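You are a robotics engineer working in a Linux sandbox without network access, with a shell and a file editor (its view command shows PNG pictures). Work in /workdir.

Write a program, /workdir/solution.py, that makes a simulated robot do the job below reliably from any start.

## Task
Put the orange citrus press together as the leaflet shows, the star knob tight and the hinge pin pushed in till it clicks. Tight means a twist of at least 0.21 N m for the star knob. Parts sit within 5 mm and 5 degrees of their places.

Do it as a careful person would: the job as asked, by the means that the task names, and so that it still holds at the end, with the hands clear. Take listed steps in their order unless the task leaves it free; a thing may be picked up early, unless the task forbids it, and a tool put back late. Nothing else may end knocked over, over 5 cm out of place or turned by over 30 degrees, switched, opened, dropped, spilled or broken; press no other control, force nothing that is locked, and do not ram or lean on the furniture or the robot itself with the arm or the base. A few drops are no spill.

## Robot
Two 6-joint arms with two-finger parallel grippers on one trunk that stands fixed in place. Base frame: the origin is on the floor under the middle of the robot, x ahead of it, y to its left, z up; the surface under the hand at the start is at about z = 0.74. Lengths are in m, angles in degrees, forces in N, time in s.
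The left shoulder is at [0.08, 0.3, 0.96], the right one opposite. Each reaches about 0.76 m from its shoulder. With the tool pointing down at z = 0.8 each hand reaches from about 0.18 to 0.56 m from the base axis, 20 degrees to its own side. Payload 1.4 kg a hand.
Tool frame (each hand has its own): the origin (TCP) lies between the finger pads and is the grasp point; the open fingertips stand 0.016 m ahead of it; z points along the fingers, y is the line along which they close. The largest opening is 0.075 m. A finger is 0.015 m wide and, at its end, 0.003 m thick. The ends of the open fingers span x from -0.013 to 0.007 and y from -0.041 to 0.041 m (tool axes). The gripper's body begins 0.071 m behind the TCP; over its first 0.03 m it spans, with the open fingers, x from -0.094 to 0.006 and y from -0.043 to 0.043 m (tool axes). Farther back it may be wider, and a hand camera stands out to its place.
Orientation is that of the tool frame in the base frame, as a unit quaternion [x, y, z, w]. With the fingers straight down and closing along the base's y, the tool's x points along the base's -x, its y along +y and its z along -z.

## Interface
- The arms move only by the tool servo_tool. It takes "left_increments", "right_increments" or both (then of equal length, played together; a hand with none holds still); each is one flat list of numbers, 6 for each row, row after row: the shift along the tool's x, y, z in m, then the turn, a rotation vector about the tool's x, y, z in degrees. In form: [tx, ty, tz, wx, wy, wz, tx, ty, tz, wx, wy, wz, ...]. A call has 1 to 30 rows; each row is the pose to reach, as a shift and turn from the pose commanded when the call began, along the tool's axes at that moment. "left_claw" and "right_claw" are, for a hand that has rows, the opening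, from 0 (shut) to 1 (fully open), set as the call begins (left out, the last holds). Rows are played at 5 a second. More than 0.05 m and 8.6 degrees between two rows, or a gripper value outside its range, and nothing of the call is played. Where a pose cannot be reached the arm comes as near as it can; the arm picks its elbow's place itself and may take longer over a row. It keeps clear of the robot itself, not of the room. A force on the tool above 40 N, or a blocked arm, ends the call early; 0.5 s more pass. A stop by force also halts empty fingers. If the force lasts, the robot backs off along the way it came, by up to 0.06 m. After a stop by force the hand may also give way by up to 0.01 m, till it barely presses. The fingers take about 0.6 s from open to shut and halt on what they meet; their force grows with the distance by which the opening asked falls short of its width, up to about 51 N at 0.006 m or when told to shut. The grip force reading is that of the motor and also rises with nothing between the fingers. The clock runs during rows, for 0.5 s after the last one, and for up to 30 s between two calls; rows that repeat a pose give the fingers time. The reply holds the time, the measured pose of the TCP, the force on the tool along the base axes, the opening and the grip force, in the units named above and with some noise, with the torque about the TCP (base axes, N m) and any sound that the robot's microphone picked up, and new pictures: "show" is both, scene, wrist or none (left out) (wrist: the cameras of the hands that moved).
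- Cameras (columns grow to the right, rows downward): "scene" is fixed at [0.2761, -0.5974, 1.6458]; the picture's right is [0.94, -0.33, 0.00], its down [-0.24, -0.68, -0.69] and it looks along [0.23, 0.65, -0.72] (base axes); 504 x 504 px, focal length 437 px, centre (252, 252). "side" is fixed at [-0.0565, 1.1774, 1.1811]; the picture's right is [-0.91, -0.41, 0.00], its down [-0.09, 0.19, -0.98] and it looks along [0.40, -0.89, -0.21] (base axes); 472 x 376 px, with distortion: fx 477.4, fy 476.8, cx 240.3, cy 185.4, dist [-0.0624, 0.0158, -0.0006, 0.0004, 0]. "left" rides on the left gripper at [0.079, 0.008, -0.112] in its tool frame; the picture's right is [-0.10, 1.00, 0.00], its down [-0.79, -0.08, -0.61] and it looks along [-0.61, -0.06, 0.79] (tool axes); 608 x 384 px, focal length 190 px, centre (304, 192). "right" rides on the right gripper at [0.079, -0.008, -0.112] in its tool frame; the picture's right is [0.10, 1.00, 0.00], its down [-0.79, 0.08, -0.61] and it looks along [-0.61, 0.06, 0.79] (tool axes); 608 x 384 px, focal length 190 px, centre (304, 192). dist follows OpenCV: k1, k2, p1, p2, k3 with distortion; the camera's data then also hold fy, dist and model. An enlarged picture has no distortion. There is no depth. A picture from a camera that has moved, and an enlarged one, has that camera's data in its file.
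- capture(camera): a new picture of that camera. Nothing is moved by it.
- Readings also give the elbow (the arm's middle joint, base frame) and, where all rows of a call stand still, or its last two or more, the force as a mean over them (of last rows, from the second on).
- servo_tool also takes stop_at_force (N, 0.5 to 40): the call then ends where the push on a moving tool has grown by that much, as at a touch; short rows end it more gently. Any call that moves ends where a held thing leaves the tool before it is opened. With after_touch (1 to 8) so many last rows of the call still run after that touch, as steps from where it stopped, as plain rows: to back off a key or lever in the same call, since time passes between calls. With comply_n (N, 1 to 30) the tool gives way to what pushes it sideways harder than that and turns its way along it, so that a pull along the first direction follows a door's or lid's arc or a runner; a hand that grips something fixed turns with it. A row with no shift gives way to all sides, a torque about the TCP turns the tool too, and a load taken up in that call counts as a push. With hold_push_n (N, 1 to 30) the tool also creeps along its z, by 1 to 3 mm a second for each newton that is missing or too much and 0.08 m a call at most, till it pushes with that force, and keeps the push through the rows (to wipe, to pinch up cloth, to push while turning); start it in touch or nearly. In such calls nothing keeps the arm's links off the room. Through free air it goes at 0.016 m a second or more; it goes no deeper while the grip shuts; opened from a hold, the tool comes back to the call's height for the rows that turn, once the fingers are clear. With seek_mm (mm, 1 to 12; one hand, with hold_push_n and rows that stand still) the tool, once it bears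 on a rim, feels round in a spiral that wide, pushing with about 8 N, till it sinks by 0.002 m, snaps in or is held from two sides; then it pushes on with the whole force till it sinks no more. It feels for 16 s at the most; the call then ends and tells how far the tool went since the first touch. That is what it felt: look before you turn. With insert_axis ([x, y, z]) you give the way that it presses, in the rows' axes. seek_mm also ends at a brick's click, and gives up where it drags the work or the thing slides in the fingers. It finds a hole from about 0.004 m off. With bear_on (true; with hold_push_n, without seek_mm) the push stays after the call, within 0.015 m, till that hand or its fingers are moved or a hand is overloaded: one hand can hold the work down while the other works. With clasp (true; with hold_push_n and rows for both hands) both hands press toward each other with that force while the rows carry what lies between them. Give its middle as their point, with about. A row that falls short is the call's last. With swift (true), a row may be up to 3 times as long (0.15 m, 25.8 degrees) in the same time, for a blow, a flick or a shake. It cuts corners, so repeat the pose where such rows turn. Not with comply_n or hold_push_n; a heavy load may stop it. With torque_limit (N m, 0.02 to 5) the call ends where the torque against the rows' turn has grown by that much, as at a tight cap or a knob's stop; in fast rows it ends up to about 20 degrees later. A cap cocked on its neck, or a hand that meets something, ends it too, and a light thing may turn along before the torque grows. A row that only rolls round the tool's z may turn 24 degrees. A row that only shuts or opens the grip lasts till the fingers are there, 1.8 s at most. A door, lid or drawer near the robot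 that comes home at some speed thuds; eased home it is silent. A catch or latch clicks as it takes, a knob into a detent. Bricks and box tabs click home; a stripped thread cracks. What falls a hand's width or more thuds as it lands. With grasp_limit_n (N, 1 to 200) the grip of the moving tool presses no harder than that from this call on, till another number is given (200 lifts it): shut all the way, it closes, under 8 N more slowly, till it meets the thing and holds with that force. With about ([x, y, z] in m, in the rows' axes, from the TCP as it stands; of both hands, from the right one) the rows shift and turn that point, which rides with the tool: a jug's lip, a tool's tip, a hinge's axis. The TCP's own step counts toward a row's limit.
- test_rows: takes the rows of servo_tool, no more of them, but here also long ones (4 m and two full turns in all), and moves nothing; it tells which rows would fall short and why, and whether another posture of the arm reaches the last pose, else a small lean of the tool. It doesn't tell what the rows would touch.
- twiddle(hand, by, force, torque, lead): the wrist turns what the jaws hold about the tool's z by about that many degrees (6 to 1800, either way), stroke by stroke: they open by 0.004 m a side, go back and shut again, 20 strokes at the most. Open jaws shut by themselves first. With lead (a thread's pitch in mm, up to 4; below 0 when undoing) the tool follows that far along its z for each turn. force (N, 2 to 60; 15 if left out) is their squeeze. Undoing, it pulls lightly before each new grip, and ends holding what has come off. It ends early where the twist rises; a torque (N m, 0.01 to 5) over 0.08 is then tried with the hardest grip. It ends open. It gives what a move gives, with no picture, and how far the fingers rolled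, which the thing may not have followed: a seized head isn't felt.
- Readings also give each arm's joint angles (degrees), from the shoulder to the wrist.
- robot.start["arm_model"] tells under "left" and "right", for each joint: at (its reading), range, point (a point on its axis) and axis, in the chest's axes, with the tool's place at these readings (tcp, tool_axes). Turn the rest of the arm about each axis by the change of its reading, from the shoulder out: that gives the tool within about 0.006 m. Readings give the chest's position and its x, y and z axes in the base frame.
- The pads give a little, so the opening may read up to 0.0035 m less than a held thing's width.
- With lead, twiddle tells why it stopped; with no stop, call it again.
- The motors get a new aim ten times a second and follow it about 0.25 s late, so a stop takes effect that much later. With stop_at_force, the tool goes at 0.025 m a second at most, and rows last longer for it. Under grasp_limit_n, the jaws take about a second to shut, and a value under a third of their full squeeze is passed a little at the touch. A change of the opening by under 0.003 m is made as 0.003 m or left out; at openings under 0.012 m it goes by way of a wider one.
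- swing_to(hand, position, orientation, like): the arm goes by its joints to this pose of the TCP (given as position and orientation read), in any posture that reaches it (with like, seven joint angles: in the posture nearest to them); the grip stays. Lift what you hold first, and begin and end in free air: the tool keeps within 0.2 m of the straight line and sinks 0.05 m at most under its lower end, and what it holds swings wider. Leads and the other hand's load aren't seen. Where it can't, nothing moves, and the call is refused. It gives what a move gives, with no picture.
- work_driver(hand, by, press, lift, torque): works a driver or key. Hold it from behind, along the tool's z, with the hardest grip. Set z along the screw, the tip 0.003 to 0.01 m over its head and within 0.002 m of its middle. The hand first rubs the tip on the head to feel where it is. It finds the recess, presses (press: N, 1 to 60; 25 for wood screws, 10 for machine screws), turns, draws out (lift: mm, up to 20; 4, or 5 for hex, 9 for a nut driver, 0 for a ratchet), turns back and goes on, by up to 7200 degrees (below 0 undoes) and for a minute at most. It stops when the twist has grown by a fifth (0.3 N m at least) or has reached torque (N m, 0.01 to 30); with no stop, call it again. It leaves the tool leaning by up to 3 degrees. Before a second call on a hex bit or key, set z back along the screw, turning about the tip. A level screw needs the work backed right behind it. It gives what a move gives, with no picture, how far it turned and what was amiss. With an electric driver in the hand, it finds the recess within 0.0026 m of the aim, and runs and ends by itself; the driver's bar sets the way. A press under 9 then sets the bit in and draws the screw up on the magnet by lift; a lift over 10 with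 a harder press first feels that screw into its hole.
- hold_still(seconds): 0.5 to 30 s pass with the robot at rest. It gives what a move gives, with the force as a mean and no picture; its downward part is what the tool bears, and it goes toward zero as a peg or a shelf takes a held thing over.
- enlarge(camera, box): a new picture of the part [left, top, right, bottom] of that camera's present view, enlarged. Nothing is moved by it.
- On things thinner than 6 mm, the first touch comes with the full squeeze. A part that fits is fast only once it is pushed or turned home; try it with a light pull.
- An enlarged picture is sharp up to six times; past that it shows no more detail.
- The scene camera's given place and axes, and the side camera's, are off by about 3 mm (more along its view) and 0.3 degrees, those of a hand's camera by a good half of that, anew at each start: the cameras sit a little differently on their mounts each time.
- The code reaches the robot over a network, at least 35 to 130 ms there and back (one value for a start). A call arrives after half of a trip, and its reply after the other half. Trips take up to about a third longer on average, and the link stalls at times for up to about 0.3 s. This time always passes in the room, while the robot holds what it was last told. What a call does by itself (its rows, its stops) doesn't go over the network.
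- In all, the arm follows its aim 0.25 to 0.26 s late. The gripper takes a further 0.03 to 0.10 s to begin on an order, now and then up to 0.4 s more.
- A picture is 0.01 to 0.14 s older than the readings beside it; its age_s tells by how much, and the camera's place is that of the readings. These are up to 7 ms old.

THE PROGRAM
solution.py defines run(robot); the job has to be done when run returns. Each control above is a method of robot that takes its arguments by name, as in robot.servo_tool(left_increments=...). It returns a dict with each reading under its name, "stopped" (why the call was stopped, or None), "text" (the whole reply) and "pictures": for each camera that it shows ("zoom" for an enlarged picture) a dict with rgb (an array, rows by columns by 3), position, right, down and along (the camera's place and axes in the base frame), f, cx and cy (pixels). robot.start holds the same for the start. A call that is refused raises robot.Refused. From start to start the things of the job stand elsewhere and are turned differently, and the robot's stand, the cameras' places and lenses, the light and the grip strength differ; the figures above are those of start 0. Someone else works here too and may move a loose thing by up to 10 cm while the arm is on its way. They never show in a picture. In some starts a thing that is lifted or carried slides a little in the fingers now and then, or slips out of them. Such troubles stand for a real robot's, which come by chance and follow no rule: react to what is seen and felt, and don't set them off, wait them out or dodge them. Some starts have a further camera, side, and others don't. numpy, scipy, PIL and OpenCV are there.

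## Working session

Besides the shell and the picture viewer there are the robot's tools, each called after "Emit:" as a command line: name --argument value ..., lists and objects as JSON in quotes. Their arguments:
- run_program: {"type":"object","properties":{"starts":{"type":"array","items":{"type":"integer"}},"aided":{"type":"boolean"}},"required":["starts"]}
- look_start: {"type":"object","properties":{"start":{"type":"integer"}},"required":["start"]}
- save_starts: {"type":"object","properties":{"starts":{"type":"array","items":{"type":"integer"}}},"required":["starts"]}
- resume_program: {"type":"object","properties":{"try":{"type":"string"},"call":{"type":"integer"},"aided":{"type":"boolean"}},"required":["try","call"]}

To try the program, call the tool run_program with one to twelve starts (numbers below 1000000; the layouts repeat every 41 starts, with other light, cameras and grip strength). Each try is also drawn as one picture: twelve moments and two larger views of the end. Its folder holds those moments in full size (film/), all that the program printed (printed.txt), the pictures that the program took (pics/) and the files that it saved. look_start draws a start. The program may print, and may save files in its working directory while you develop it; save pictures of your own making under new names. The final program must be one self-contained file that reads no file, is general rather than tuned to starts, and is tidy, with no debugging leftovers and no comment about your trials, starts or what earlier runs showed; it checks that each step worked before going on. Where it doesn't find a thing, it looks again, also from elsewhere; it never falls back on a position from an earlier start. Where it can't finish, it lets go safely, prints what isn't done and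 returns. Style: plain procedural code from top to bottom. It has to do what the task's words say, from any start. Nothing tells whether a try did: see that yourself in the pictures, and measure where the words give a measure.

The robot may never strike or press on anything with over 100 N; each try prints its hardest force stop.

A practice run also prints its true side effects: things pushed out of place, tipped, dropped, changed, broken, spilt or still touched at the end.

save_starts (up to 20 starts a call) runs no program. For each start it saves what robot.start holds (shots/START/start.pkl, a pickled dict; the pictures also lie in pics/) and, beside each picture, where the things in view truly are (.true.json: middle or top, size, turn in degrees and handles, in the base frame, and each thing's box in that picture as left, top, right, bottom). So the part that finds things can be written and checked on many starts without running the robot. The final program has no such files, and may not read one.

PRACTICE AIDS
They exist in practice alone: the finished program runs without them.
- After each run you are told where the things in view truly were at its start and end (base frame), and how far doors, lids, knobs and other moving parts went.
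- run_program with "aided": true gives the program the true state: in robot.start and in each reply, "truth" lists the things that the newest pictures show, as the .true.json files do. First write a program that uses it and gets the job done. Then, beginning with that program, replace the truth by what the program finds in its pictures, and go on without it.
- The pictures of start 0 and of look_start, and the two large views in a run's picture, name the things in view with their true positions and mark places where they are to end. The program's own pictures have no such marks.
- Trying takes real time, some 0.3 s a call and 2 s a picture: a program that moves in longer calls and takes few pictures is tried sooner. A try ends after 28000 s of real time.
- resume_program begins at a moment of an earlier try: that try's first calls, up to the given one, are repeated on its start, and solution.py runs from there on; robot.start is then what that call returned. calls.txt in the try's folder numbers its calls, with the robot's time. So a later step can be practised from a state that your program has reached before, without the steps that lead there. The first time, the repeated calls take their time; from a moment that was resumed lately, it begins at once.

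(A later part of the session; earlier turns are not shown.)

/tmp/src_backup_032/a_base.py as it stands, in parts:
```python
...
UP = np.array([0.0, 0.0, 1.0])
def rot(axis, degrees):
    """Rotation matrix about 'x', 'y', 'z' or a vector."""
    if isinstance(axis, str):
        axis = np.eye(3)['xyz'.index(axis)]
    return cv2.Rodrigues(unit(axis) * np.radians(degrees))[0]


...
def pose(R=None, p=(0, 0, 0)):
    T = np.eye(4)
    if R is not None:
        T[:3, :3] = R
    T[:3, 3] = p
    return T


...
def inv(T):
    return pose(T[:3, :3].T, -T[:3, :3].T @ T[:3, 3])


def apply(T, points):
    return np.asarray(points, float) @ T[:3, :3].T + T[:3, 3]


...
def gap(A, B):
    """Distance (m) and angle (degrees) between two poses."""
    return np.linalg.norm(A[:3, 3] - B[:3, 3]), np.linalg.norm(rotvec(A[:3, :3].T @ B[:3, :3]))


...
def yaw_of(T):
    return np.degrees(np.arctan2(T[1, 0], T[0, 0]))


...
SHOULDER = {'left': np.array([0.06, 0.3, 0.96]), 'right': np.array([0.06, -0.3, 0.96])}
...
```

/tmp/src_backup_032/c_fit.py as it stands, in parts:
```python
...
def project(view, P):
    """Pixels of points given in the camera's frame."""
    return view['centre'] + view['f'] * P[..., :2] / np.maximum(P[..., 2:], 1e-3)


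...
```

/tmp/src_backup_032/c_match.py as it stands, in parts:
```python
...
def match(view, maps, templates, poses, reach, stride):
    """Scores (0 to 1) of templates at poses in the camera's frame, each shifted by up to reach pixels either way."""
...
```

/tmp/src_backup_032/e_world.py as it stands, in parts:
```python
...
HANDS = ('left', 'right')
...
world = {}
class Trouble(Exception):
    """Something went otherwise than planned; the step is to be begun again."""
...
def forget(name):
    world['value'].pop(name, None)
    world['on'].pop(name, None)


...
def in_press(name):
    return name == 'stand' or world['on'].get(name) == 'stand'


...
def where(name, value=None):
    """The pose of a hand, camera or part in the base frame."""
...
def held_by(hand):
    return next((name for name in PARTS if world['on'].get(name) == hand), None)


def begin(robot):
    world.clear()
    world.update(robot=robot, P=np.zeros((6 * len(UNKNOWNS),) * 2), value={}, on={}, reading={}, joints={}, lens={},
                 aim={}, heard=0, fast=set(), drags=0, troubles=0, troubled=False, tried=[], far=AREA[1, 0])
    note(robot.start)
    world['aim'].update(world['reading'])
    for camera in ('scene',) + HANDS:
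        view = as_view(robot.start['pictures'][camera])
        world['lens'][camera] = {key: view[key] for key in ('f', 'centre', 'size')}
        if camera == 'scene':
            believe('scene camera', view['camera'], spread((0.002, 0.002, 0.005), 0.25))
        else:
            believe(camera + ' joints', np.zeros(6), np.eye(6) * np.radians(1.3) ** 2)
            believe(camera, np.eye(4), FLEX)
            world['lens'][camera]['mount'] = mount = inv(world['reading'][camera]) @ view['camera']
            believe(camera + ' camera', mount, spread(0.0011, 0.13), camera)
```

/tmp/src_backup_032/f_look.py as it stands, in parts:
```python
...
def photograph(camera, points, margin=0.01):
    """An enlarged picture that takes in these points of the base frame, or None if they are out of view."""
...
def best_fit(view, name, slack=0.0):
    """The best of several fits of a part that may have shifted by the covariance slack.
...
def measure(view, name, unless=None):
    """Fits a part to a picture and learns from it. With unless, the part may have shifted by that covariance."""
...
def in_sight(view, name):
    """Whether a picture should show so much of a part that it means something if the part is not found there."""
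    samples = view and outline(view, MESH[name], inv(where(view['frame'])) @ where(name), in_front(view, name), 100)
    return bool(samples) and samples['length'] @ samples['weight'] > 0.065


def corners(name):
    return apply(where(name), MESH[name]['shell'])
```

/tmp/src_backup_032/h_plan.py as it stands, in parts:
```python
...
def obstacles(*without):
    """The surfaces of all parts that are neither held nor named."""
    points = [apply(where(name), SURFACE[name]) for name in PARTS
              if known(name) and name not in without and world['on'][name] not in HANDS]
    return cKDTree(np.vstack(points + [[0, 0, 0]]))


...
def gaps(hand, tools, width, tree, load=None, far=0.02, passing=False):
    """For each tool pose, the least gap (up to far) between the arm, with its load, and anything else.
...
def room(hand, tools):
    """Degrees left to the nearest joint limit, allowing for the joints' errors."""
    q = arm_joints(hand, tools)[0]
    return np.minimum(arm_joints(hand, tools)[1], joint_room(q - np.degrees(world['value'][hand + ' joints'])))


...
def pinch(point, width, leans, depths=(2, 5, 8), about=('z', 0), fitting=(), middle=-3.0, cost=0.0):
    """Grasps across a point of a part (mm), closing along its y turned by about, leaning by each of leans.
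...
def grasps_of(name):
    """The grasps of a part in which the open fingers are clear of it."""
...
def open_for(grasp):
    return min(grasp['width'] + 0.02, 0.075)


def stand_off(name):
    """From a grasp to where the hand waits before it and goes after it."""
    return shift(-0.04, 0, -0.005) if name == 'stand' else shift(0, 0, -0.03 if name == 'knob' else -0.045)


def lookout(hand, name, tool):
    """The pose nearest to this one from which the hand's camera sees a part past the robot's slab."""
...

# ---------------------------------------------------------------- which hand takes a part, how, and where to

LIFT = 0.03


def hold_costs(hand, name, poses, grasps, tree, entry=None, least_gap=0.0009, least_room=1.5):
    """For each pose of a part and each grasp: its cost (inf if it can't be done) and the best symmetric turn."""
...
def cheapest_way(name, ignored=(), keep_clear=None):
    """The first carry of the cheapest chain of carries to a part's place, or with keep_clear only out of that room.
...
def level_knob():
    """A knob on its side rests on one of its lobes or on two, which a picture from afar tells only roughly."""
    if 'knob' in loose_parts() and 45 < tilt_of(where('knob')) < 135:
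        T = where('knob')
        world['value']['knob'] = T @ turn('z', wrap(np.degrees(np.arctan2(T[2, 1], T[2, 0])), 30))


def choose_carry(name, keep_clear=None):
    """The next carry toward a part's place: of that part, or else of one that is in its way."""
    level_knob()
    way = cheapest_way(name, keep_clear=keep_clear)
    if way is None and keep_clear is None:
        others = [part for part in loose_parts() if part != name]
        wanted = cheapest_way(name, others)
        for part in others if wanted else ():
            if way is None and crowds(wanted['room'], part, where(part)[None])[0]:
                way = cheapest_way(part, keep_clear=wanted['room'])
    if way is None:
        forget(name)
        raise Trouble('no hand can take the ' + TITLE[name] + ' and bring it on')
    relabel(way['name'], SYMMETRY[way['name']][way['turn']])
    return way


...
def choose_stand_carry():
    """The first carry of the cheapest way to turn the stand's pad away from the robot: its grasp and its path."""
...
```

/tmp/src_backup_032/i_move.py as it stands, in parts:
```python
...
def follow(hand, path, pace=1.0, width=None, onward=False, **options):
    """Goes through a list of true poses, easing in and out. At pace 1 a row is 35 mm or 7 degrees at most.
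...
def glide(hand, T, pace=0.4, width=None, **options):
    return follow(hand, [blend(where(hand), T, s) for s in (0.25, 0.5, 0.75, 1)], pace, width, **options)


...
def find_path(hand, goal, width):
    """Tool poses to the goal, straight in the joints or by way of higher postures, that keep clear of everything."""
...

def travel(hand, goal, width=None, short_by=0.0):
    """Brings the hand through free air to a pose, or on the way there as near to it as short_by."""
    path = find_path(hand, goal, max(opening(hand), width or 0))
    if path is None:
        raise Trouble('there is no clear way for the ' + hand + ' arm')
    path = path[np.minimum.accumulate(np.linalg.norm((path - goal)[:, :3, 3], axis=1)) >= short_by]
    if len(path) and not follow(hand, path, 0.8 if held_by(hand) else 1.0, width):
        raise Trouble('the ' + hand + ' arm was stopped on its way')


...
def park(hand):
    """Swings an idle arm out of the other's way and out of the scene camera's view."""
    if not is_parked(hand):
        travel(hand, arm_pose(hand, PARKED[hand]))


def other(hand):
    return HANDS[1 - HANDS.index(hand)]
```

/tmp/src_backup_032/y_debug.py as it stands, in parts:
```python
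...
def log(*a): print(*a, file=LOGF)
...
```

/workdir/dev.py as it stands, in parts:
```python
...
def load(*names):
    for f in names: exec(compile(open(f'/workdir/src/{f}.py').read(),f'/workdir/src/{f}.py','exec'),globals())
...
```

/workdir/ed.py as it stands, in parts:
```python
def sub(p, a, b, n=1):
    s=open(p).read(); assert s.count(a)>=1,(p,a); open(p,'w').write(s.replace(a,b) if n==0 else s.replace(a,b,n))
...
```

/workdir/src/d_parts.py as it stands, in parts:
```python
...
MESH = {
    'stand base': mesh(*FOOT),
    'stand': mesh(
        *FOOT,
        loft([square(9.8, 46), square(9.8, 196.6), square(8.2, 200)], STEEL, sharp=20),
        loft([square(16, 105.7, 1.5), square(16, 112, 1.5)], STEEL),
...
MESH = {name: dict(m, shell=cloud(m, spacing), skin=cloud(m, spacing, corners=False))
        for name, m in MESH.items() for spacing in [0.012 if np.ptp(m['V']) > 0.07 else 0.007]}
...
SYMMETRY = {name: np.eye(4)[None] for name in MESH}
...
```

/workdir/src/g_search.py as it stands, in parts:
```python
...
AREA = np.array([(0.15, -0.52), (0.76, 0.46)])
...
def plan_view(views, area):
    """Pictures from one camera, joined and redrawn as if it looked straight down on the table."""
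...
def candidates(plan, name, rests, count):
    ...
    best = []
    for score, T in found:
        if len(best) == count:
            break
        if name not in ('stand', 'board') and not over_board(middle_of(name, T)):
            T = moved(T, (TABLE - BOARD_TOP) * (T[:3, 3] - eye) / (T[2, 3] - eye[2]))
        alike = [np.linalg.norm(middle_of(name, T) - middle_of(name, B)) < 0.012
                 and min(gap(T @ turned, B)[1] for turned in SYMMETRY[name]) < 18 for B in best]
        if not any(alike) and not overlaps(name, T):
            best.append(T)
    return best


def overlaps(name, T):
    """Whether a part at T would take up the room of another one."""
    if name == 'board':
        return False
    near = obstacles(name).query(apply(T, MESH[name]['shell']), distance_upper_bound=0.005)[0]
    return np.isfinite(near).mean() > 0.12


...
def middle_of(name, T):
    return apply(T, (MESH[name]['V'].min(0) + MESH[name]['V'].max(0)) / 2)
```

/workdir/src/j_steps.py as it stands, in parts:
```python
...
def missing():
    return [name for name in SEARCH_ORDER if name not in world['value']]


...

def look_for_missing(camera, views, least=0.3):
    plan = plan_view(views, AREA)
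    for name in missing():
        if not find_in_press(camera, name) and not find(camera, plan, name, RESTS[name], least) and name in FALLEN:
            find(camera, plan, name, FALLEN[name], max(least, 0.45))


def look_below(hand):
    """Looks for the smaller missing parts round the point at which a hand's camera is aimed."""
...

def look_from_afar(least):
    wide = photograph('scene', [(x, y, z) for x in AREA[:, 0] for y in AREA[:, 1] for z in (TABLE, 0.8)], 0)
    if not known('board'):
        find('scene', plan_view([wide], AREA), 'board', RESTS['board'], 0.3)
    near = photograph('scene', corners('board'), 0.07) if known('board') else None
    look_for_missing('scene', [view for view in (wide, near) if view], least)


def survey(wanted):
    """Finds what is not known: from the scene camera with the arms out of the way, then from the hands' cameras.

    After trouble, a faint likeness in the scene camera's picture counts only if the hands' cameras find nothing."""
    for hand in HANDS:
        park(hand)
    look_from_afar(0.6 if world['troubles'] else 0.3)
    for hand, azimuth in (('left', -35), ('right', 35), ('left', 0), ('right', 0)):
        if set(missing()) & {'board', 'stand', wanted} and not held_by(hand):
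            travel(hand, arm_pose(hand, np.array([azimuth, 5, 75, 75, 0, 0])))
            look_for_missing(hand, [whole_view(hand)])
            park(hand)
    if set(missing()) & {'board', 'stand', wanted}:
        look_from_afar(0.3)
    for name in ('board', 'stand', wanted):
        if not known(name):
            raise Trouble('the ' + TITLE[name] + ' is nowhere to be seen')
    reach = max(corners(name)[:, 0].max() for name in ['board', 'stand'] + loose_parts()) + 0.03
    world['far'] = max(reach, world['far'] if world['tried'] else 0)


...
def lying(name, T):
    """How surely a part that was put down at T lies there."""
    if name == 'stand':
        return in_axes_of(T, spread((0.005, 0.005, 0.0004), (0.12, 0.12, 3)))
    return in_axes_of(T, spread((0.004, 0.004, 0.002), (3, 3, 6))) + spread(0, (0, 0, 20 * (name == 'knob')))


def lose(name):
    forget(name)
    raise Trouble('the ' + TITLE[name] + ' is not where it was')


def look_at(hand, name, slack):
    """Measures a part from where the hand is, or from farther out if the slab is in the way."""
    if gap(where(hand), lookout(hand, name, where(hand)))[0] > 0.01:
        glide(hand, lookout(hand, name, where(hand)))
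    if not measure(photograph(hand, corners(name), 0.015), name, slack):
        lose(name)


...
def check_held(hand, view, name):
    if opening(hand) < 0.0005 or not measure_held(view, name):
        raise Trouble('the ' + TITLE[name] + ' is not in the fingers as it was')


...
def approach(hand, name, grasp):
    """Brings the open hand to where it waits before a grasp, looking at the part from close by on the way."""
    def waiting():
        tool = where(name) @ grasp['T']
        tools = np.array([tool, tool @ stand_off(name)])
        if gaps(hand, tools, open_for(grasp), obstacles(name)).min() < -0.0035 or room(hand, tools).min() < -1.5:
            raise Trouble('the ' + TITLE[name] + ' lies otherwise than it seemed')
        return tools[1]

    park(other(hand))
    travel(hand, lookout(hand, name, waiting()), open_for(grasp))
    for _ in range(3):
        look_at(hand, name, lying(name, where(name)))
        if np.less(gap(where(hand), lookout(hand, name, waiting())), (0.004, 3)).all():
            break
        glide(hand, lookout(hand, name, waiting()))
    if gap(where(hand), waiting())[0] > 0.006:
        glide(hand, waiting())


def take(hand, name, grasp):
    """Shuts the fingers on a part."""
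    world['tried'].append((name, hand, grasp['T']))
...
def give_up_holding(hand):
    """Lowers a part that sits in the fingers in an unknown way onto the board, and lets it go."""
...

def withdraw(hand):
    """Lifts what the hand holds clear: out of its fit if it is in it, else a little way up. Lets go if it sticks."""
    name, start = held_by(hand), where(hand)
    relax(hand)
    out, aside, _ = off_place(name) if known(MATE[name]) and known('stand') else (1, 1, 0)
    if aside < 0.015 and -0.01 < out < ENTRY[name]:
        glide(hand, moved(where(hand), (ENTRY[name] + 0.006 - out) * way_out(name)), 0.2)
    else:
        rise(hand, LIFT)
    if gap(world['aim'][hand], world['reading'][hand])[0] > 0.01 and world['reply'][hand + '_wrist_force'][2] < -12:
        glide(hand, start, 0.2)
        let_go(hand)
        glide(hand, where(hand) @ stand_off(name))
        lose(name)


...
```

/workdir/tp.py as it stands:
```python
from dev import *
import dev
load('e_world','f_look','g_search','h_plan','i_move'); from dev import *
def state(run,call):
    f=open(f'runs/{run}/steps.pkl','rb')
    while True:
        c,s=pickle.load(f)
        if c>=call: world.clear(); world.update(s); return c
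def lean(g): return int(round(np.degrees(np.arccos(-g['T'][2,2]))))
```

View /tmp/m.png

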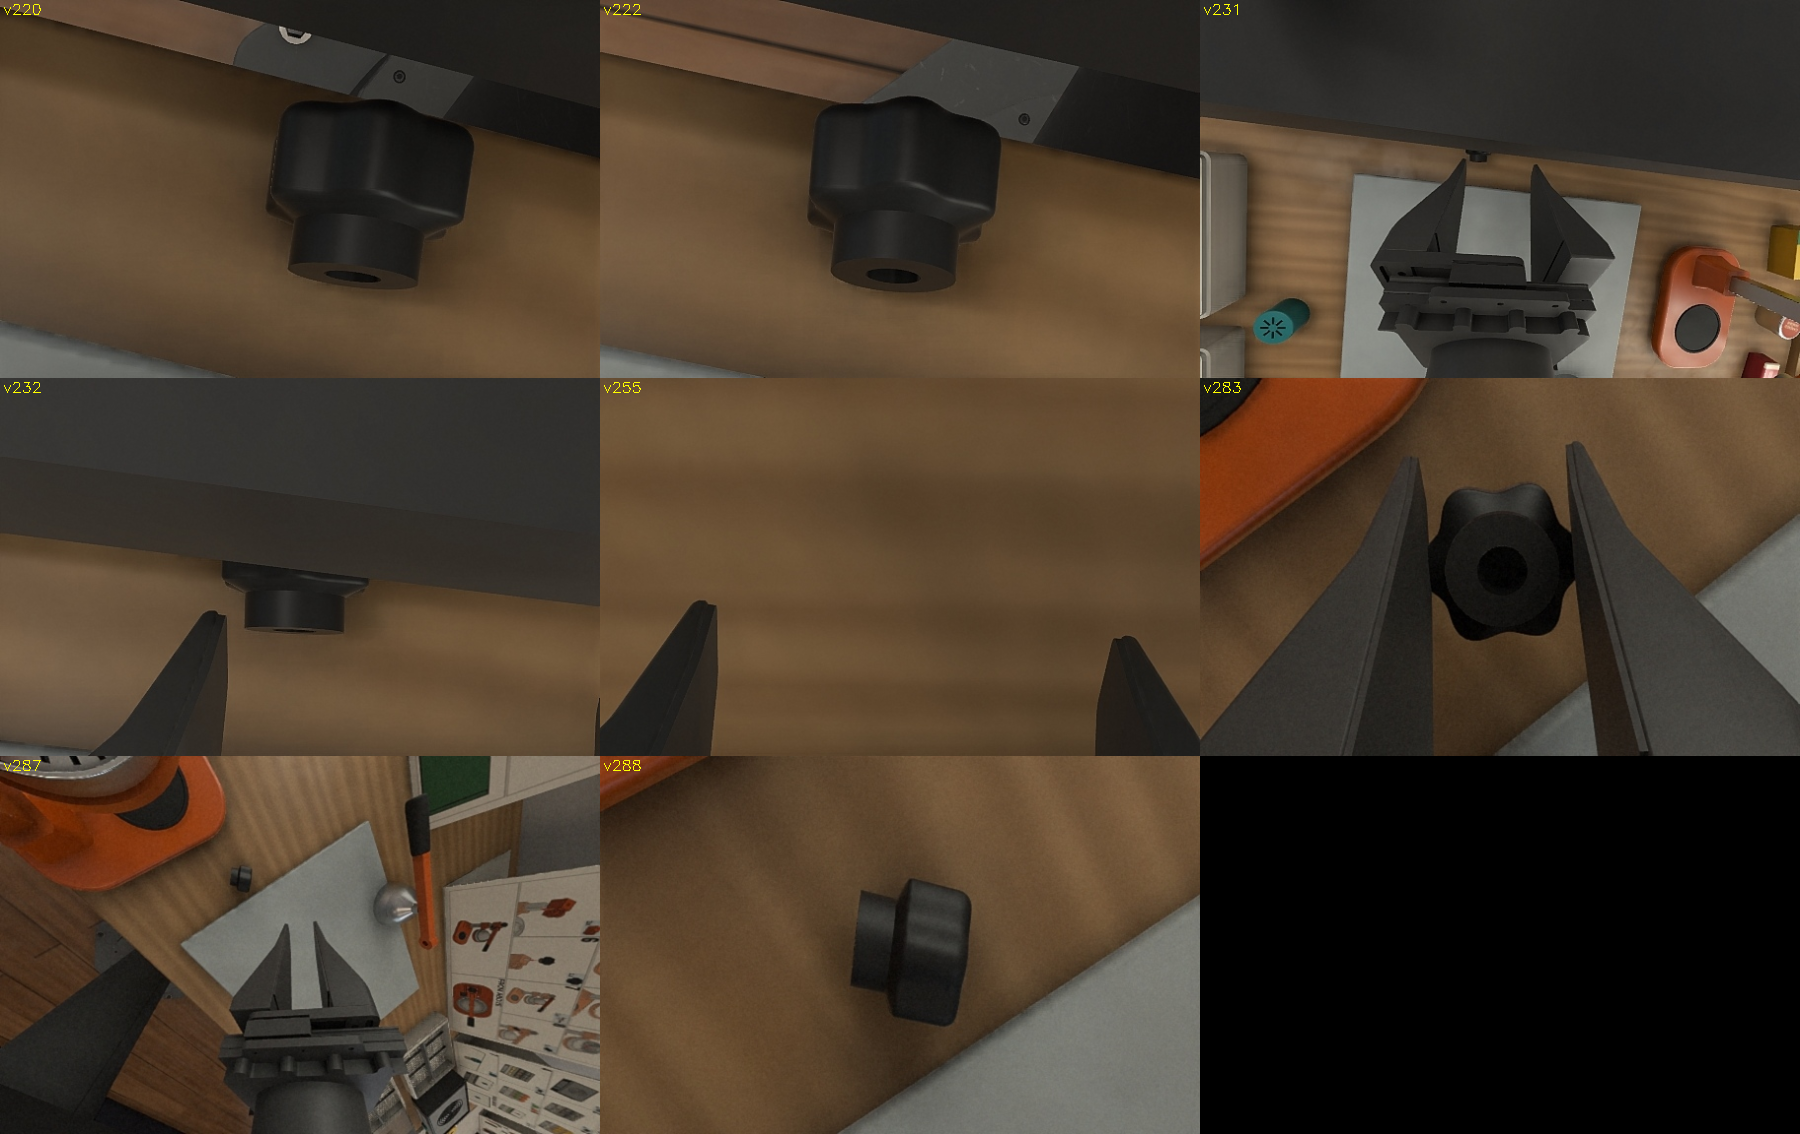

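```bash
cd /workdir && cat > tk.py <<'P'
from tp import *
import sys
def describe(run,call):
    c=state(run,call); level_knob(); T=where('knob'); print('==',run,c,'knob',middle_of('knob',T),'axis',T[:3,2],'x',T[:3,0])
    G=grasps_of('knob'); tree=obstacles('knob')
    for h in HANDS:
        cost,turns=hold_costs(h,'knob',T[None],G,tree,least_gap=-0.002)
        ok=np.argsort(cost[0])[:6]
        for k in ok:
            if np.isfinite(cost[0,k]):
                tool=T@SYMMETRY['knob'][turns[0,k]]@G[k]['T']
                print('  ',h,k,'cost %.2f'%cost[0,k],'lean',lean(G[k]),'w',G[k]['width'],'p',(1000*G[k]['T'][:3,3]).round(),'z',tool[:3,2].round(2),'y',tool[:3,1].round(2),'room %.0f'%room(h,tool[None])[0],'gap %.1f'%(1000*gaps(h,tool[None],open_for(G[k]),tree)[0]))
        print('  ',h,np.isfinite(cost).sum(),'grasps')
    t=time.time(); w=cheapest_way('knob')
    if w: print('  way',w['hand'],lean(w['grasp']),w['grasp']['width'],(1000*w['grasp']['T'][:3,3]).round(),w['cost'],time.time()-t)
    else: print('  no way',time.time()-t)
a=sys.argv[1:]
for r,c in zip(a[::2],a[1::2]): describe(r,int(c))
P
python3 tk.py 033_start228 217 033_start146 221 033_start187 214 033_start195 305 033_start195 272
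```

```text
== 033_start228 217 knob [ 0.172 -0.185  0.757] axis [-0.99  -0.137  0.035] x [-0.035 -0.005 -0.999]
   left 115 cost 4.23 lean 110 w 0.03 p [10.  0. 12.] z [-0.37 -0.05 -0.93] y [-0.14  0.99  0.  ] room 6 gap 1.2
   left 116 cost 4.52 lean 110 w 0.03 p [14.  0. 11.] z [-0.37 -0.05 -0.93] y [-0.14  0.99  0.  ] room 6 gap 1.7
   left 118 cost 12.29 lean 105 w 0.03 p [14.  0. 12.] z [-0.29 -0.04 -0.96] y [-0.14  0.99  0.  ] room 9 gap -0.1
   left 117 cost 14.38 lean 105 w 0.03 p [10.  0. 13.] z [-0.29 -0.04 -0.96] y [-0.14  0.99  0.  ] room 9 gap -1.3
   left 4 grasps
   right 111 cost 1.84 lean 120 w 0.03 p [11.  0. 10.] z [-0.53 -0.07 -0.85] y [-0.14  0.99  0.  ] room 41 gap 2.7
   right 113 cost 1.91 lean 115 w 0.03 p [10.  0. 11.] z [-0.45 -0.06 -0.89] y [-0.14  0.99  0.  ] room 45 gap 3.8
   right 112 cost 1.97 lean 120 w 0.03 p [14.  0.  8.] z [-0.53 -0.07 -0.85] y [-0.14  0.99  0.  ] room 40 gap 4.3
   right 114 cost 2.18 lean 115 w 0.03 p [14.  0. 10.] z [-0.45 -0.06 -0.89] y [-0.14  0.99  0.  ] room 45 gap 2.4
   right 21 cost 2.25 lean 120 w 0.03 p [14.  0. 15.] z [-0.53 -0.07 -0.85] y [-0.14  0.99  0.  ] room 41 gap 1.0
   right 115 cost 2.38 lean 110 w 0.03 p [10.  0. 12.] z [-0.37 -0.05 -0.93] y [-0.14  0.99  0.  ] room 40 gap 1.2
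   right 12 grasps
  way right 120 0.03 [11.  0. 10.] 12.168289587993385 22.796610832214355
== 033_start146 221 knob [ 0.182 -0.173  0.756] axis [-0.998 -0.056  0.029] x [-0.029 -0.002 -1.   ]
   left 119 cost 2.73 lean 100 w 0.03 p [ 9.  0. 14.] z [-0.2  -0.01 -0.98] y [-0.06  1.    0.  ] room 12 gap 5.8
   left 120 cost 2.96 lean 100 w 0.03 p [13.  0. 14.] z [-0.2  -0.01 -0.98] y [-0.06  1.    0.  ] room 11 gap 8.4
   left 117 cost 3.15 lean 105 w 0.03 p [10.  0. 13.] z [-0.29 -0.02 -0.96] y [-0.06  1.    0.  ] room 9 gap 4.5
   left 27 cost 3.18 lean 100 w 0.03 p [13.  0. 21.] z [-0.2  -0.01 -0.98] y [-0.06  1.    0.  ] room 12 gap 1.4
   left 22 cost 3.38 lean 110 w 0.03 p [ 6.  0. 21.] z [-0.37 -0.02 -0.93] y [-0.06  1.    0.  ] room 6 gap 2.5
   left 118 cost 3.39 lean 105 w 0.03 p [14.  0. 12.] z [-0.29 -0.02 -0.96] y [-0.06  1.    0.  ] room 8 gap 8.4
   left 8 grasps
   right 20 cost 1.42 lean 120 w 0.03 p [11.  0. 17.] z [-0.52 -0.03 -0.85] y [-0.06  1.    0.  ] room 42 gap 4.1
   right 22 cost 1.44 lean 110 w 0.03 p [ 6.  0. 21.] z [-0.37 -0.02 -0.93] y [-0.06  1.    0.  ] room 40 gap 2.5
   right 23 cost 1.49 lean 110 w 0.03 p [10.  0. 19.] z [-0.37 -0.02 -0.93] y [-0.06  1.    0.  ] room 41 gap 5.6
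   right 21 cost 1.61 lean 120 w 0.03 p [14.  0. 15.] z [-0.52 -0.03 -0.85] y [-0.06  1.    0.  ] room 41 gap 5.3
   right 24 cost 1.71 lean 110 w 0.03 p [14.  0. 18.] z [-0.37 -0.02 -0.93] y [-0.06  1.    0.  ] room 41 gap 5.3
   right 115 cost 1.88 lean 110 w 0.03 p [10.  0. 12.] z [-0.37 -0.02 -0.93] y [-0.06  1.    0.  ] room 42 gap 3.2
   right 20 grasps
  way right 120 0.03 [11.  0. 17.] 11.68278237412176 24.339881420135498
== 033_start187 214 knob [ 0.175 -0.179  0.756] axis [-0.991 -0.134  0.029] x [-0.028 -0.004 -1.   ]
   left 115 cost 3.24 lean 110 w 0.03 p [10.  0. 12.] z [-0.37 -0.05 -0.93] y [-0.13  0.99  0.  ] room 9 gap 3.4
   left 118 cost 3.42 lean 105 w 0.03 p [14.  0. 12.] z [-0.28 -0.04 -0.96] y [-0.13  0.99  0.  ] room 11 gap 2.0
   left 116 cost 3.52 lean 110 w 0.03 p [14.  0. 11.] z [-0.37 -0.05 -0.93] y [-0.13  0.99  0.  ] room 8 gap 3.2
   left 117 cost 6.40 lean 105 w 0.03 p [10.  0. 13.] z [-0.28 -0.04 -0.96] y [-0.13  0.99  0.  ] room 11 gap 0.8
   left 120 cost 14.25 lean 100 w 0.03 p [13.  0. 14.] z [-0.2  -0.03 -0.98] y [-0.13  0.99  0.  ] room 13 gap -1.1
   left 119 cost 15.17 lean 100 w 0.03 p [ 9.  0. 14.] z [-0.2  -0.03 -0.98] y [-0.13  0.99  0.  ] room 13 gap -1.9
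   left 6 grasps
   right 19 cost 1.69 lean 120 w 0.03 p [ 7.  0. 19.] z [-0.52 -0.07 -0.85] y [-0.13  0.99  0.  ] room 42 gap 1.1
   right 113 cost 1.81 lean 115 w 0.03 p [10.  0. 11.] z [-0.44 -0.06 -0.89] y [-0.13  0.99  0.  ] room 45 gap 3.8
   right 111 cost 1.89 lean 120 w 0.03 p [11.  0. 10.] z [-0.52 -0.07 -0.85] y [-0.13  0.99  0.  ] room 40 gap 2.1
   right 112 cost 1.91 lean 120 w 0.03 p [14.  0.  8.] z [-0.52 -0.07 -0.85] y [-0.13  0.99  0.  ] room 39 gap 5.5
   right 20 cost 1.91 lean 120 w 0.03 p [11.  0. 17.] z [-0.52 -0.07 -0.85] y [-0.13  0.99  0.  ] room 41 gap 1.6
   right 114 cost 1.99 lean 115 w 0.03 p [14.  0. 10.] z [-0.44 -0.06 -0.89] y [-0.13  0.99  0.  ] room 44 gap 4.6
   right 14 grasps
  way right 120 0.03 [ 7.  0. 19.] 11.935491042705028 22.39315676689148
== 033_start195 305 knob [0.449 0.127 0.754] axis [ 0.744 -0.666  0.048] x [ 0.036 -0.032 -0.999]
   left 0 grasps
   right 0 grasps
  no way 0.1848008632659912
== 033_start195 272 knob [0.448 0.141 0.753] axis [ 0.03  -0.003 -1.   ] x [0.879 0.476 0.025]
   left 243 cost 1.06 lean 160 w 0.0315 p [5. 3. 1.] z [ 0.21  0.29 -0.93] y [ 0.85 -0.52  0.03] room 32 gap 2.3
   left 242 cost 1.23 lean 150 w 0.0315 p [9. 5. 0.] z [ 0.29  0.42 -0.86] y [ 0.85 -0.52  0.03] room 34 gap 1.0
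   left 228 cost 1.91 lean 170 w 0.0315 p [0. 0. 3.] z [-0.14  0.   -0.99] y [ 0.03  1.   -0.  ] room 18 gap 3.1
   left 122 cost 4.77 lean 180 w 0.0315 p [3. 2. 7.] z [ 0.03 -0.   -1.  ] y [ 0.03  1.   -0.  ] room 27 gap 1.2
   left 225 cost 6.25 lean 160 w 0.0315 p [-3. -1.  3.] z [ 0.21  0.29 -0.93] y [ 0.85 -0.52  0.03] room 33 gap -0.1
   left 244 cost 6.36 lean 170 w 0.0315 p [5. 3. 2.] z [-0.14  0.   -0.99] y [ 0.03  1.   -0.  ] room 19 gap 4.0
   left 18 grasps
   right 249 cost 7.53 lean 140 w 0.0315 p [4. 2. 4.] z [ 0.36  0.55 -0.76] y [-0.85  0.52 -0.03] room 26 gap -1.0
   right 248 cost 15.45 lean 150 w 0.0315 p [7. 4. 3.] z [ 0.29  0.42 -0.86] y [-0.85  0.52 -0.03] room 18 gap -1.6
   right 2 grasps
  way left 150 0.0315 [9. 5. 0.] 12.0201623864821 15.07266902923584
```

```bash
cd /workdir && sed -n 1,88p src/b_mesh.py | grep -n -A6 "def lobed" && cat > tk2.py <<'P'
from tp import *
c=state('033_start195',305); level_knob(); T=where('knob'); G=grasps_of('knob'); tree=obstacles('knob'); none=cKDTree(np.zeros((1,3)))
print(np.ptp(MESH['knob']['V'],axis=0), where('board')[:3,3], yaw_of(where('board')), where('stand')[:3,3])
for h in HANDS:
    R=[]
    for k,g in enumerate(G):
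        for s in SYMMETRY['knob']:
            tool=T@s@g['T']
            if tool[2,2]>-0.3: continue
            tools=np.array([tool,tool@stand_off('knob')])
            r=room(h,tools).min()
            if r<0: continue
            R.append((gaps(h,tools,open_for(g),tree).min(),gaps(h,tools,open_for(g),none).min(),r,lean(g),g['width'],tool[:3,2].round(2),tool[:3,0].round(2),(1000*g['T'][:3,3]).round()))
    R.sort(key=lambda r:-r[0])
    for r in R[:8]: print(h,'gap %.1f fixed %.1f room %.0f'%(1000*r[0],1000*r[1],r[2]),*r[3:])
P
python3 tk2.py
```

```text
27:def lobed(r, depth, lobes, z, n):
28-    ring = circle(1.0, z, n)
29-    ring[:, :2] *= (r - depth * (1 - np.cos(lobes * np.arange(n) * 2 * np.pi / n)) / 2)[:, None]
30-    return ring
31-
32-
33-def loft(rings, material, hollow=False, place=None, sharp=40.0):
[0.032 0.028 0.023] [ 0.5   -0.073  0.74 ] 2.9291299108154174 [0.336 0.234 0.741]
left gap -5.1 fixed -5.1 room 14 90 0.023 [-0.3  -0.4  -0.87] [-0.6  -0.63  0.5 ] [-3.  4. 12.]
left gap -5.5 fixed -5.5 room 11 90 0.023 [-0.08 -0.16 -0.98] [ 0.66  0.73 -0.17] [-2. -3. 12.]
left gap -7.0 fixed -7.0 room 34 90 0.023 [ 0.15  0.1  -0.98] [-0.65 -0.74 -0.17] [-2.  3. 12.]
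left gap -7.8 fixed -7.8 room 19 90 0.023 [ 0.15  0.1  -0.98] [0.65 0.74 0.17] [-3. -3. 12.]
left gap -8.0 fixed -4.7 room 12 80 0.03 [-0.09  0.08 -0.99] [-0.74  0.66  0.13] [-8.  0. 18.]
left gap -8.2 fixed -0.7 room 12 80 0.03 [-0.09  0.08 -0.99] [-0.74  0.66  0.13] [-11.   0.  19.]
left gap -8.7 fixed -8.6 room 13 80 0.03 [-0.09  0.08 -0.99] [-0.74  0.66  0.13] [-4.  0. 18.]
left gap -9.2 fixed -9.2 room 26 90 0.023 [ 0.36  0.34 -0.87] [0.56 0.66 0.5 ] [-3. -4. 12.]
right gap -9.2 fixed -9.2 room 19 90 0.023 [ 0.36  0.34 -0.87] [-0.56 -0.66 -0.5 ] [-3.  4. 12.]
right gap -10.0 fixed -10.0 room 17 120 0.0315 [ 0.69 -0.03 -0.73] [ 0.46 -0.75  0.47] [12.  7.  8.]
right gap -10.3 fixed -10.3 room 20 115 0.0315 [ 0.64  0.03 -0.76] [ 0.52 -0.75  0.41] [12.  7. 10.]
right gap -10.6 fixed -10.6 room 22 110 0.0315 [ 0.6  0.1 -0.8] [ 0.57 -0.74  0.34] [12.  7. 11.]
right gap -10.9 fixed -10.9 room 24 105 0.0315 [ 0.54  0.16 -0.82] [ 0.62 -0.73  0.27] [12.  7. 12.]
right gap -11.2 fixed -11.2 room 26 100 0.0315 [ 0.49  0.22 -0.84] [ 0.67 -0.72  0.2 ] [11.  7. 14.]
right gap -11.2 fixed -11.2 room 18 120 0.0315 [ 0.69 -0.03 -0.73] [ 0.46 -0.75  0.47] [12.  7. 15.]
right gap -11.3 fixed -11.3 room 23 110 0.0315 [ 0.6  0.1 -0.8] [ 0.57 -0.74  0.34] [12.  7. 18.]
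```

```bash
cd /workdir && python3 - <<'P'
from ed import sub
# rough grasps
sub('src/h_plan.py','''def choose_carry(name, keep_clear=None):
    """The next carry toward a part's place: of that part, or else of one that is in its way."""''','''def rough_way(name):
    """A grasp from above across the middle of a small part, square to it or not, that only gets it out of a corner."""
    grasps, T = [], where(name)
    for yaw in range(0, 360, 10):
        frame = inv(T) @ pose(rot('z', yaw), middle_of(name, T))
        width = 1000 * np.ptp(apply(inv(frame), MESH[name]['V'])[:, 1])
        if width < 50:
            grasps += [dict(g, T=frame @ g['T']) for g in pinch((0, 0, 0), width, range(-30, 31, 10), (6, 9, 12))]
    found = [hold_costs(hand, name, T[None], grasps, obstacles(name), least_gap=-0.002) for hand in HANDS if grasps]
    if not found or not np.isfinite([f[0] for f in found]).any():
        return None
    costs, turns = np.array(found)[:, :, 0].transpose(1, 0, 2)
    h, k = np.unravel_index(costs.argmin(), costs.shape)
    return dict(name=name, hand=HANDS[h], grasp=grasps[k], turn=int(turns[h, k]), rough=True)


def choose_carry(name, keep_clear=None):
    """The next carry toward a part's place: of that part, or else of one that is in its way."""''')
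sub('src/h_plan.py','''    if way is None:
        forget(name)
        raise Trouble('no hand can take''','''    way = way or (None if in_press(name) else rough_way(name))
    if way is None:
        forget(name)
        raise Trouble('no hand can take''')
sub('src/j_steps.py','''    withdraw(hand)
    check_held(hand, photograph(hand, corners(name), 0.02), name)
    if way['spot']''','''    withdraw(hand)
    if way.get('rough'):
        give_up_holding(hand)
        return look_below(hand)
    check_held(hand, photograph(hand, corners(name), 0.02), name)
    if way['spot']''')
P
cat > tk3.py <<'P'
from tp import *
for run,c in (('033_start195',305),('033_start195',321),('033_start228',217)):
    state(run,c); level_knob(); t=time.time(); w=rough_way('knob')
    if not w: print('none'); continue
    tool=where('knob')@SYMMETRY['knob'][w['turn']]@w['grasp']['T']
    print(w['hand'],w['turn'],w['grasp']['width'],tool[:3].round(3),gaps(w['hand'],tool[None],open_for(w['grasp']),obstacles('knob')),room(w['hand'],tool[None]),time.time()-t)
P
python3 tk3.py
```

```text
left 0 0.030614631262366084 [[-0.94  -0.342  0.     0.447]
 [-0.342  0.94   0.     0.126]
 [-0.    -0.    -1.     0.766]] [0.001] [26.069] 0.5050714015960693
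left 0 0.03064701480134264 [[-0.94  -0.342  0.     0.446]
 [-0.342  0.94   0.     0.127]
 [-0.    -0.    -1.     0.766]] [0.001] [26.229] 0.5219311714172363
right 0 0.029457621829482993 [[-0.866 -0.    -0.5    0.171]
 [ 0.     1.     0.    -0.185]
 [ 0.5   -0.    -0.866  0.765]] [0.003] [44.844] 0.33565664291381836
```

```bash
cd /workdir && python3 - <<'P'
import re,glob,numpy as np
# how far off do free-air travels end?
O=[]
for f in glob.glob('runs/03[123]_*/log.txt'):
    for l in open(f):
        m=re.match(r'\s+#(\d+) s (\w) n(\d+) (on )?(w=\d+ )? ?off \[(.*?)\] ([\d.]+) F',l)
        if m and int(m[3])>=8 and 'stopped' not in l:
            O.append((np.linalg.norm([float(x) for x in m[6].split()]),f[5:-8],m[1],l.strip()[:90]))
O.sort(reverse=True); print(len(O),np.percentile([o[0] for o in O],[50,90,99]))
for o in O[:14]: print('%.0f'%o[0],o[1],o[3])
P
```

```text
1536 [2.78208555 5.11370371 8.43728671]
54 033_start176 #35 s l n8  off [-9.4 46.1 25.5] 14.5 F[-5 12 25] tq0.14 w39.7
50 033_start176 #33 s l n8  off [-10.9  41.9  25. ] 13.7 F[-6  7 29] tq0.13 w39.7
43 033_start176 #30 s l n8  off [-13.7  34.8  22.2] 11.9 F[-4  5 32] tq0.05 w39.4
39 031_start51 #130 s l n14 w=40  off [36.1 14.2  3. ] 9.5 F[4 4 3] w39.3
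36 033_start176 #26 s l n17 on w=40  off [-7.4 27.1 22.7] 9.4 F[-4  3 24] tq0.09 w39.7
16 032_start57 #480 s l n26 w=31  off [-11.3   6.9   8.9] 2.4 F[-3  4 -3] tq-0.03 w32.8
13 033_start176 #289 s r n22 on  off [ 7.2 -6.2 -9. ] 1.1 F[-2 -2  0] tq0.06 w13.1
12 032_start46 #241 s r n21 on  off [-10.4   2.2  -5. ] 0.9 F[ 0  1 -1] tq0.04 w14.3
10 031_start52 #153 s r n22 on  off [-4.3  2.  -9.1] 0.9 F[-1 -3  1] w14.4
10 032_start110 #211 s r n21 on  off [ 3.8 -4.9 -8.1] 1.1 F[-1 -2  1] tq0.05 w59.7
10 033_start176 #38 s l n17  off [ 5.9  1.7 -7.5] 1.8 F[2 3 1] tq-0.03 w40.0
9 032_start43 #216 s r n22 on  off [-6.5  0.2 -6.7] 0.8 F[-2 -2  2] tq-0.03 w13.0
9 032_start46 #240 s r n22  off [-7.3 -1.4 -4.6] 1.0 F[ 4 -1  0] tq-0.01 w14.3
9 033_start176 #288 s r n22  off [ 7.9  1.3 -3.5] 1.6 F[ 2 -1  0] tq0.08 w13.1
```

```bash
cd /workdir && python3 - <<'P'
from ed import sub
sub('src/i_move.py','''    if len(path) and not follow(hand, path, 0.8 if held_by(hand) else 1.0, width):
        raise Trouble('the ' + hand + ' arm was stopped on its way')
''','''    if len(path):
        check_free(hand, follow(hand, path, 0.8 if held_by(hand) else 1.0, width))
''')
sub('src/i_move.py','''def travel(hand, goal,''','''def check_free(hand, unstopped):
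    """A move through free air has to end without a stop and near its aim."""
    if not unstopped or gap(world['aim'][hand], world['reading'][hand])[0] > 0.018:
        raise Trouble('the ' + hand + ' arm was stopped on its way')


def travel(hand, goal,''')
sub('src/h_plan.py','''

# ---------------------------------------------------------------- which hand takes a part, how, and where to
''','''

def overlook(hand, tool):
    """A pose well above this one, leaning away from the shoulder as far as the wrist needs."""
    across = np.cross(tool[:3, 3] - SHOULDER[hand], UP)
    tools = np.array([pose(rot(across, lean) @ tool[:3, :3], tool[:3, 3] + 0.085 * UP) for lean in range(0, 41, 5)])
    return tools[np.minimum(room(hand, tools), 3).argmax()]


# ---------------------------------------------------------------- which hand takes a part, how, and where to
''')
sub('src/j_steps.py','''    park(other(hand))
    travel(hand, lookout(hand, name, waiting()), open_for(grasp))
    for _ in range(3):
        look_at(hand, name, lying(name, where(name)))
        if np.less(gap(where(hand), lookout(hand, name, waiting())), (0.004, 3)).all():
            break
        glide(hand, lookout(hand, name, waiting()))
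    if gap(where(hand), waiting())[0] > 0.006:
        glide(hand, waiting())
''','''    park(other(hand))
    if name == 'stand':
        travel(hand, overlook(hand, waiting()), open_for(grasp))
        look_at(hand, name, lying(name, where(name)))
    travel(hand, lookout(hand, name, waiting()), open_for(grasp))
    for _ in range(3):
        look_at(hand, name, lying(name, where(name)))
        if np.less(gap(where(hand), lookout(hand, name, waiting())), (0.004, 3)).all():
            break
        check_free(hand, glide(hand, lookout(hand, name, waiting())))
    if gap(where(hand), waiting())[0] > 0.006:
        check_free(hand, glide(hand, waiting()))
''')
sub('src/j_steps.py','''    if not measure(photograph(hand, corners(name), 0.015), name, slack):
        lose(name)
''','''    view = photograph(hand, corners(name), 0.015)
    if not measure(view, name, slack):
        if view and best_fit(view, name)['colour'] < 0.1:
            world['empty'].append((name, middle_of(name, where(name))))
        lose(name)
''')
sub('src/e_world.py',"tried=[], far=AREA[1, 0])","tried=[], empty=[],\n                 far=AREA[1, 0])")
sub('src/g_search.py','''        if not any(alike) and not overlaps(name, T):''','''        empty = [np.linalg.norm(middle_of(name, T) - spot) < 0.025 for part, spot in world['empty'] if part == name]
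        if not any(alike + empty) and not overlaps(name, T):''')
sub('src/j_steps.py','''def look_for_missing(camera, views, least=0.3):
    plan = plan_view(views, AREA)
    for name in missing():
''','''def look_for_missing(camera, views, wary=False):
    plan = plan_view(views, AREA)
    for name in missing():
        least = 0.6 if wary and name in ('knob', 'pin') else 0.3
''')
sub('src/j_steps.py',"def look_from_afar(least):","def look_from_afar(wary):")
sub('src/j_steps.py',"if view], least)","if view], wary)")
sub('src/j_steps.py','''    After trouble, a faint likeness in the scene camera's picture counts only if the hands' cameras find nothing."""''','''    The small black parts have their likenesses. After trouble, a faint one counts only if nothing else is found."""''')
sub('src/j_steps.py',"look_from_afar(0.6 if world['troubles'] else 0.3)","look_from_afar(world['troubles'] > 0)")
sub('src/j_steps.py',"        look_from_afar(0.3)","        look_from_afar(False)")
P
./lg.sh 031_start51 126 134 | cut -c1-130; ./lg.sh 032_start57 476 490 | grep -v "NO sc0.[01]" | cut -c1-130
```

```text
m132 #126 stand sc0.60 ev67 err [-1.7 -2. -0.7]
drag [-2.2 -0.7 -0.7] [-0.1 0.6 0.2] grip [-0.4 -2.5 -0.2]
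#127 s l n3 on w=40 200 off [-0.3 -0.5 -0.3] 0.6 F[0 -1 -1] w39.9
#128 s l n5 off [1.3 1.2 0.3] 0.9 F[-2 -2 -1] w39.9
m134 #129 stand sc0.54 ev59 err [-1.5 -2.4 -0.1]
next_step() #129
move_stand() #129
take(left stand lean0 w20) #129
#130 s l n14 w=40 off [36.1 14.2 3. ] 9.5 F[4 4 3] w39.3
#131 s l n14 on w=40 off [-0.5 -1.2 -0. ] 0.3 F[1 0 0] w39.9
m136 #132 stand sc0.65 ev71 err [0.1 -5.3 -0.1]
#133 s l n5 16 off [-0. -0.5 1.2] 0.4 F[-4 0 -1] w39.9
#134 s l n1 off [-0.5 -0.6 -0.5] 0.2 F[2 0 1] w39.9
#476 s l n3 on off [-0.4 -0.5 0.5] 0.4 F[-2 2 1] tq-0.02 w20.7
#477 s l n3 on w=33 200 off [0.3 -0.8 1.6] 0.7 F[-2 1 1] tq0.00 w32.8
#478 s l n6 off [-1.4 1. -3.3] 0.6 F[2 -2 -4] tq0.02 w32.8
m362 #479 lever sc0.72 ev20 err [8.9 1.4 2.9]
next_step() #479
take(left lever lean20 w11) #479
#480 s l n26 w=31 off [-11.3 6.9 8.9] 2.4 F[-3 4 -3] tq-0.03 w32.8
#481 s l n26 on w=31 off [-2. -1. 8.] 1.9 F[-4 6 0] tq-0.08 w32.8
TROUBLE the lever is not where it was
recover() #482
#483 s l n3 on w=33 200 off [-2.3 -1.3 8.4] 2.0 F[-1 1 0] tq-0.03 w32.8
#484 s l n6 off [1.4 0.4 -1.5] 0.5 F[-4 5 -1] tq-0.04 w32.8
look_below(left) #484
find(left . lever . 0.45) #486
m367 #487 l lever NO sc0.24 ev5 su3 co0.97 len358
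m371 #488 l lever NO sc0.22 ev5 su2 co0.82 len412
m369 #487 lever sc0.60 ev36 err [8.4 1. 3.8]
next_step() #489
take(right lever lean40 w11) #489
#490 s l n17 off [-3.3 1.7 1.1] 0.6 F[4 2 1] tq0.00 w32.8
```

```bash
cd /workdir && python3 - <<'P'
from ed import sub
sub('src/j_steps.py',"        if view and best_fit(view, name)['colour'] < 0.1:","        if in_sight(view, name) and best_fit(view, name)['colour'] < 0.1:")
sub('src/g_search.py',"- spot) < 0.025 for","- spot) < 0.018 for")
sub('src/j_steps.py','''    if set(missing()) & {'board', 'stand', wanted}:
        look_from_afar(False)''','''    if set(missing()) & {'board', 'stand', wanted}:
        world['empty'].clear()
        look_from_afar(False)''')
P
./mk.sh y_debug.py && (timeout 250 python3 fake.py 12 2>&1 | tail -1; grep -v '^  ' /tmp/fk/log.txt | head -20; timeout 250 python3 fake.py 14 2>&1 | tail -1); python3 - <<'P'
from tp import *
import glob
# overlook feasibility over recorded states
for d in sorted(glob.glob('runs/03[23]_*')):
    f=open(d+'/steps.pkl','rb'); pickle.load(f); c,s=pickle.load(f); world.clear(); world.update(s)
    g,path=choose_stand_carry(); tool=where('stand')@g['T']@stand_off('stand'); o=overlook('left',tool)
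    uv=project(world['lens']['left'],apply(inv(o@world['value']['left camera']),corners('stand')))
    print(d[5:],lean(g),'extra %.0f'%gap(tool,o)[1],'room %.0f'%room('left',o[None])[0],'gap %.0f'%(1000*gaps('left',o[None],0.04,obstacles(),far=0.1,passing=True)[0]),'seen %.2f'%((uv>0)&(uv<(608,384))).all(1).mean(), find_path('left',o,0.075) is not None)
P
```

```text
2625 ../solution.py
END calls 354 sim 439s fast ['knob', 'lever', 'pin'] real 40s cpu 40s fitted ['ring', 'funnel', 'cone', 'head', 'knob', 'lever', 'pin']
next_step() #2
survey(ring) #2
find(scene . knob . 0.3) #6
next_step() #7
move_stand() #7
take(left stand lean0 w20) #7
next_step() #48
take(left ring lean30 w11) #48
bring(left ring .) #56
line_up(left ring . 0.113) #59
line_up(left ring . 0.091) #63
slide_in(left ring .) #65
lower(left ring .) #67
leave(left ring) #73
next_step() #77
take(right funnel lean55 w5) #77
bring(right funnel .) #87
line_up(right funnel . 0.04) #90
line_up(right funnel . 0.015) #94
slide_in(right funnel .) #96
END calls 360 sim 417s fast ['knob', 'lever', 'pin'] real 28s cpu 29s fitted ['ring', 'funnel', 'cone', 'head', 'knob', 'lever', 'pin']
032_start109 30 extra 5 room 11 gap 66 seen 0.10 True
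032_start110 20 extra 0 room 9 gap 60 seen 0.84 True
032_start146 10 extra 5 room 9 gap 54 seen 1.00 True
032_start43 10 extra 5 room 6 gap 56 seen 0.54 True
032_start46 10 extra 0 room 9 gap 45 seen 1.00 True
032_start48 10 extra 5 room 9 gap 55 seen 0.54 True
032_start55 10 extra 0 room 11 gap 55 seen 0.62 True
032_start57 30 extra 5 room 13 gap 65 seen 0.10 True
032_start75 10 extra 5 room 4 gap 55 seen 0.54 True
032_start76 10 extra 5 room 9 gap 55 seen 0.54 True
032_start78 10 extra 0 room 3 gap 55 seen 1.00 True
032_start92 30 extra 0 room 8 gap 65 seen 0.13 True
033_start109 30 extra 5 room 11 gap 66 seen 0.10 True
033_start146 10 extra 5 room 9 gap 54 seen 1.00 True
033_start169 10 extra 0 room 9 gap 45 seen 1.00 True
033_start176 0 extra 5 room 3 gap 48 seen 1.00 True
033_start178 10 extra 0 room 10 gap 55 seen 0.62 True
033_start187 10 extra 5 room 9 gap 54 seen 1.00 True
033_start195 10 extra 0 room 4 gap 55 seen 1.00 True
033_start198 10 extra 5 room 7 gap 55 seen 0.55 True
033_start199 10 extra 5 room 8 gap 56 seen 0.54 True
033_start228 10 extra 5 room 10 gap 54 seen 1.00 True
033_start240 10 extra 5 room 9 gap 55 seen 0.54 True
033_start76 10 extra 5 room 9 gap 55 seen 0.54 True
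```

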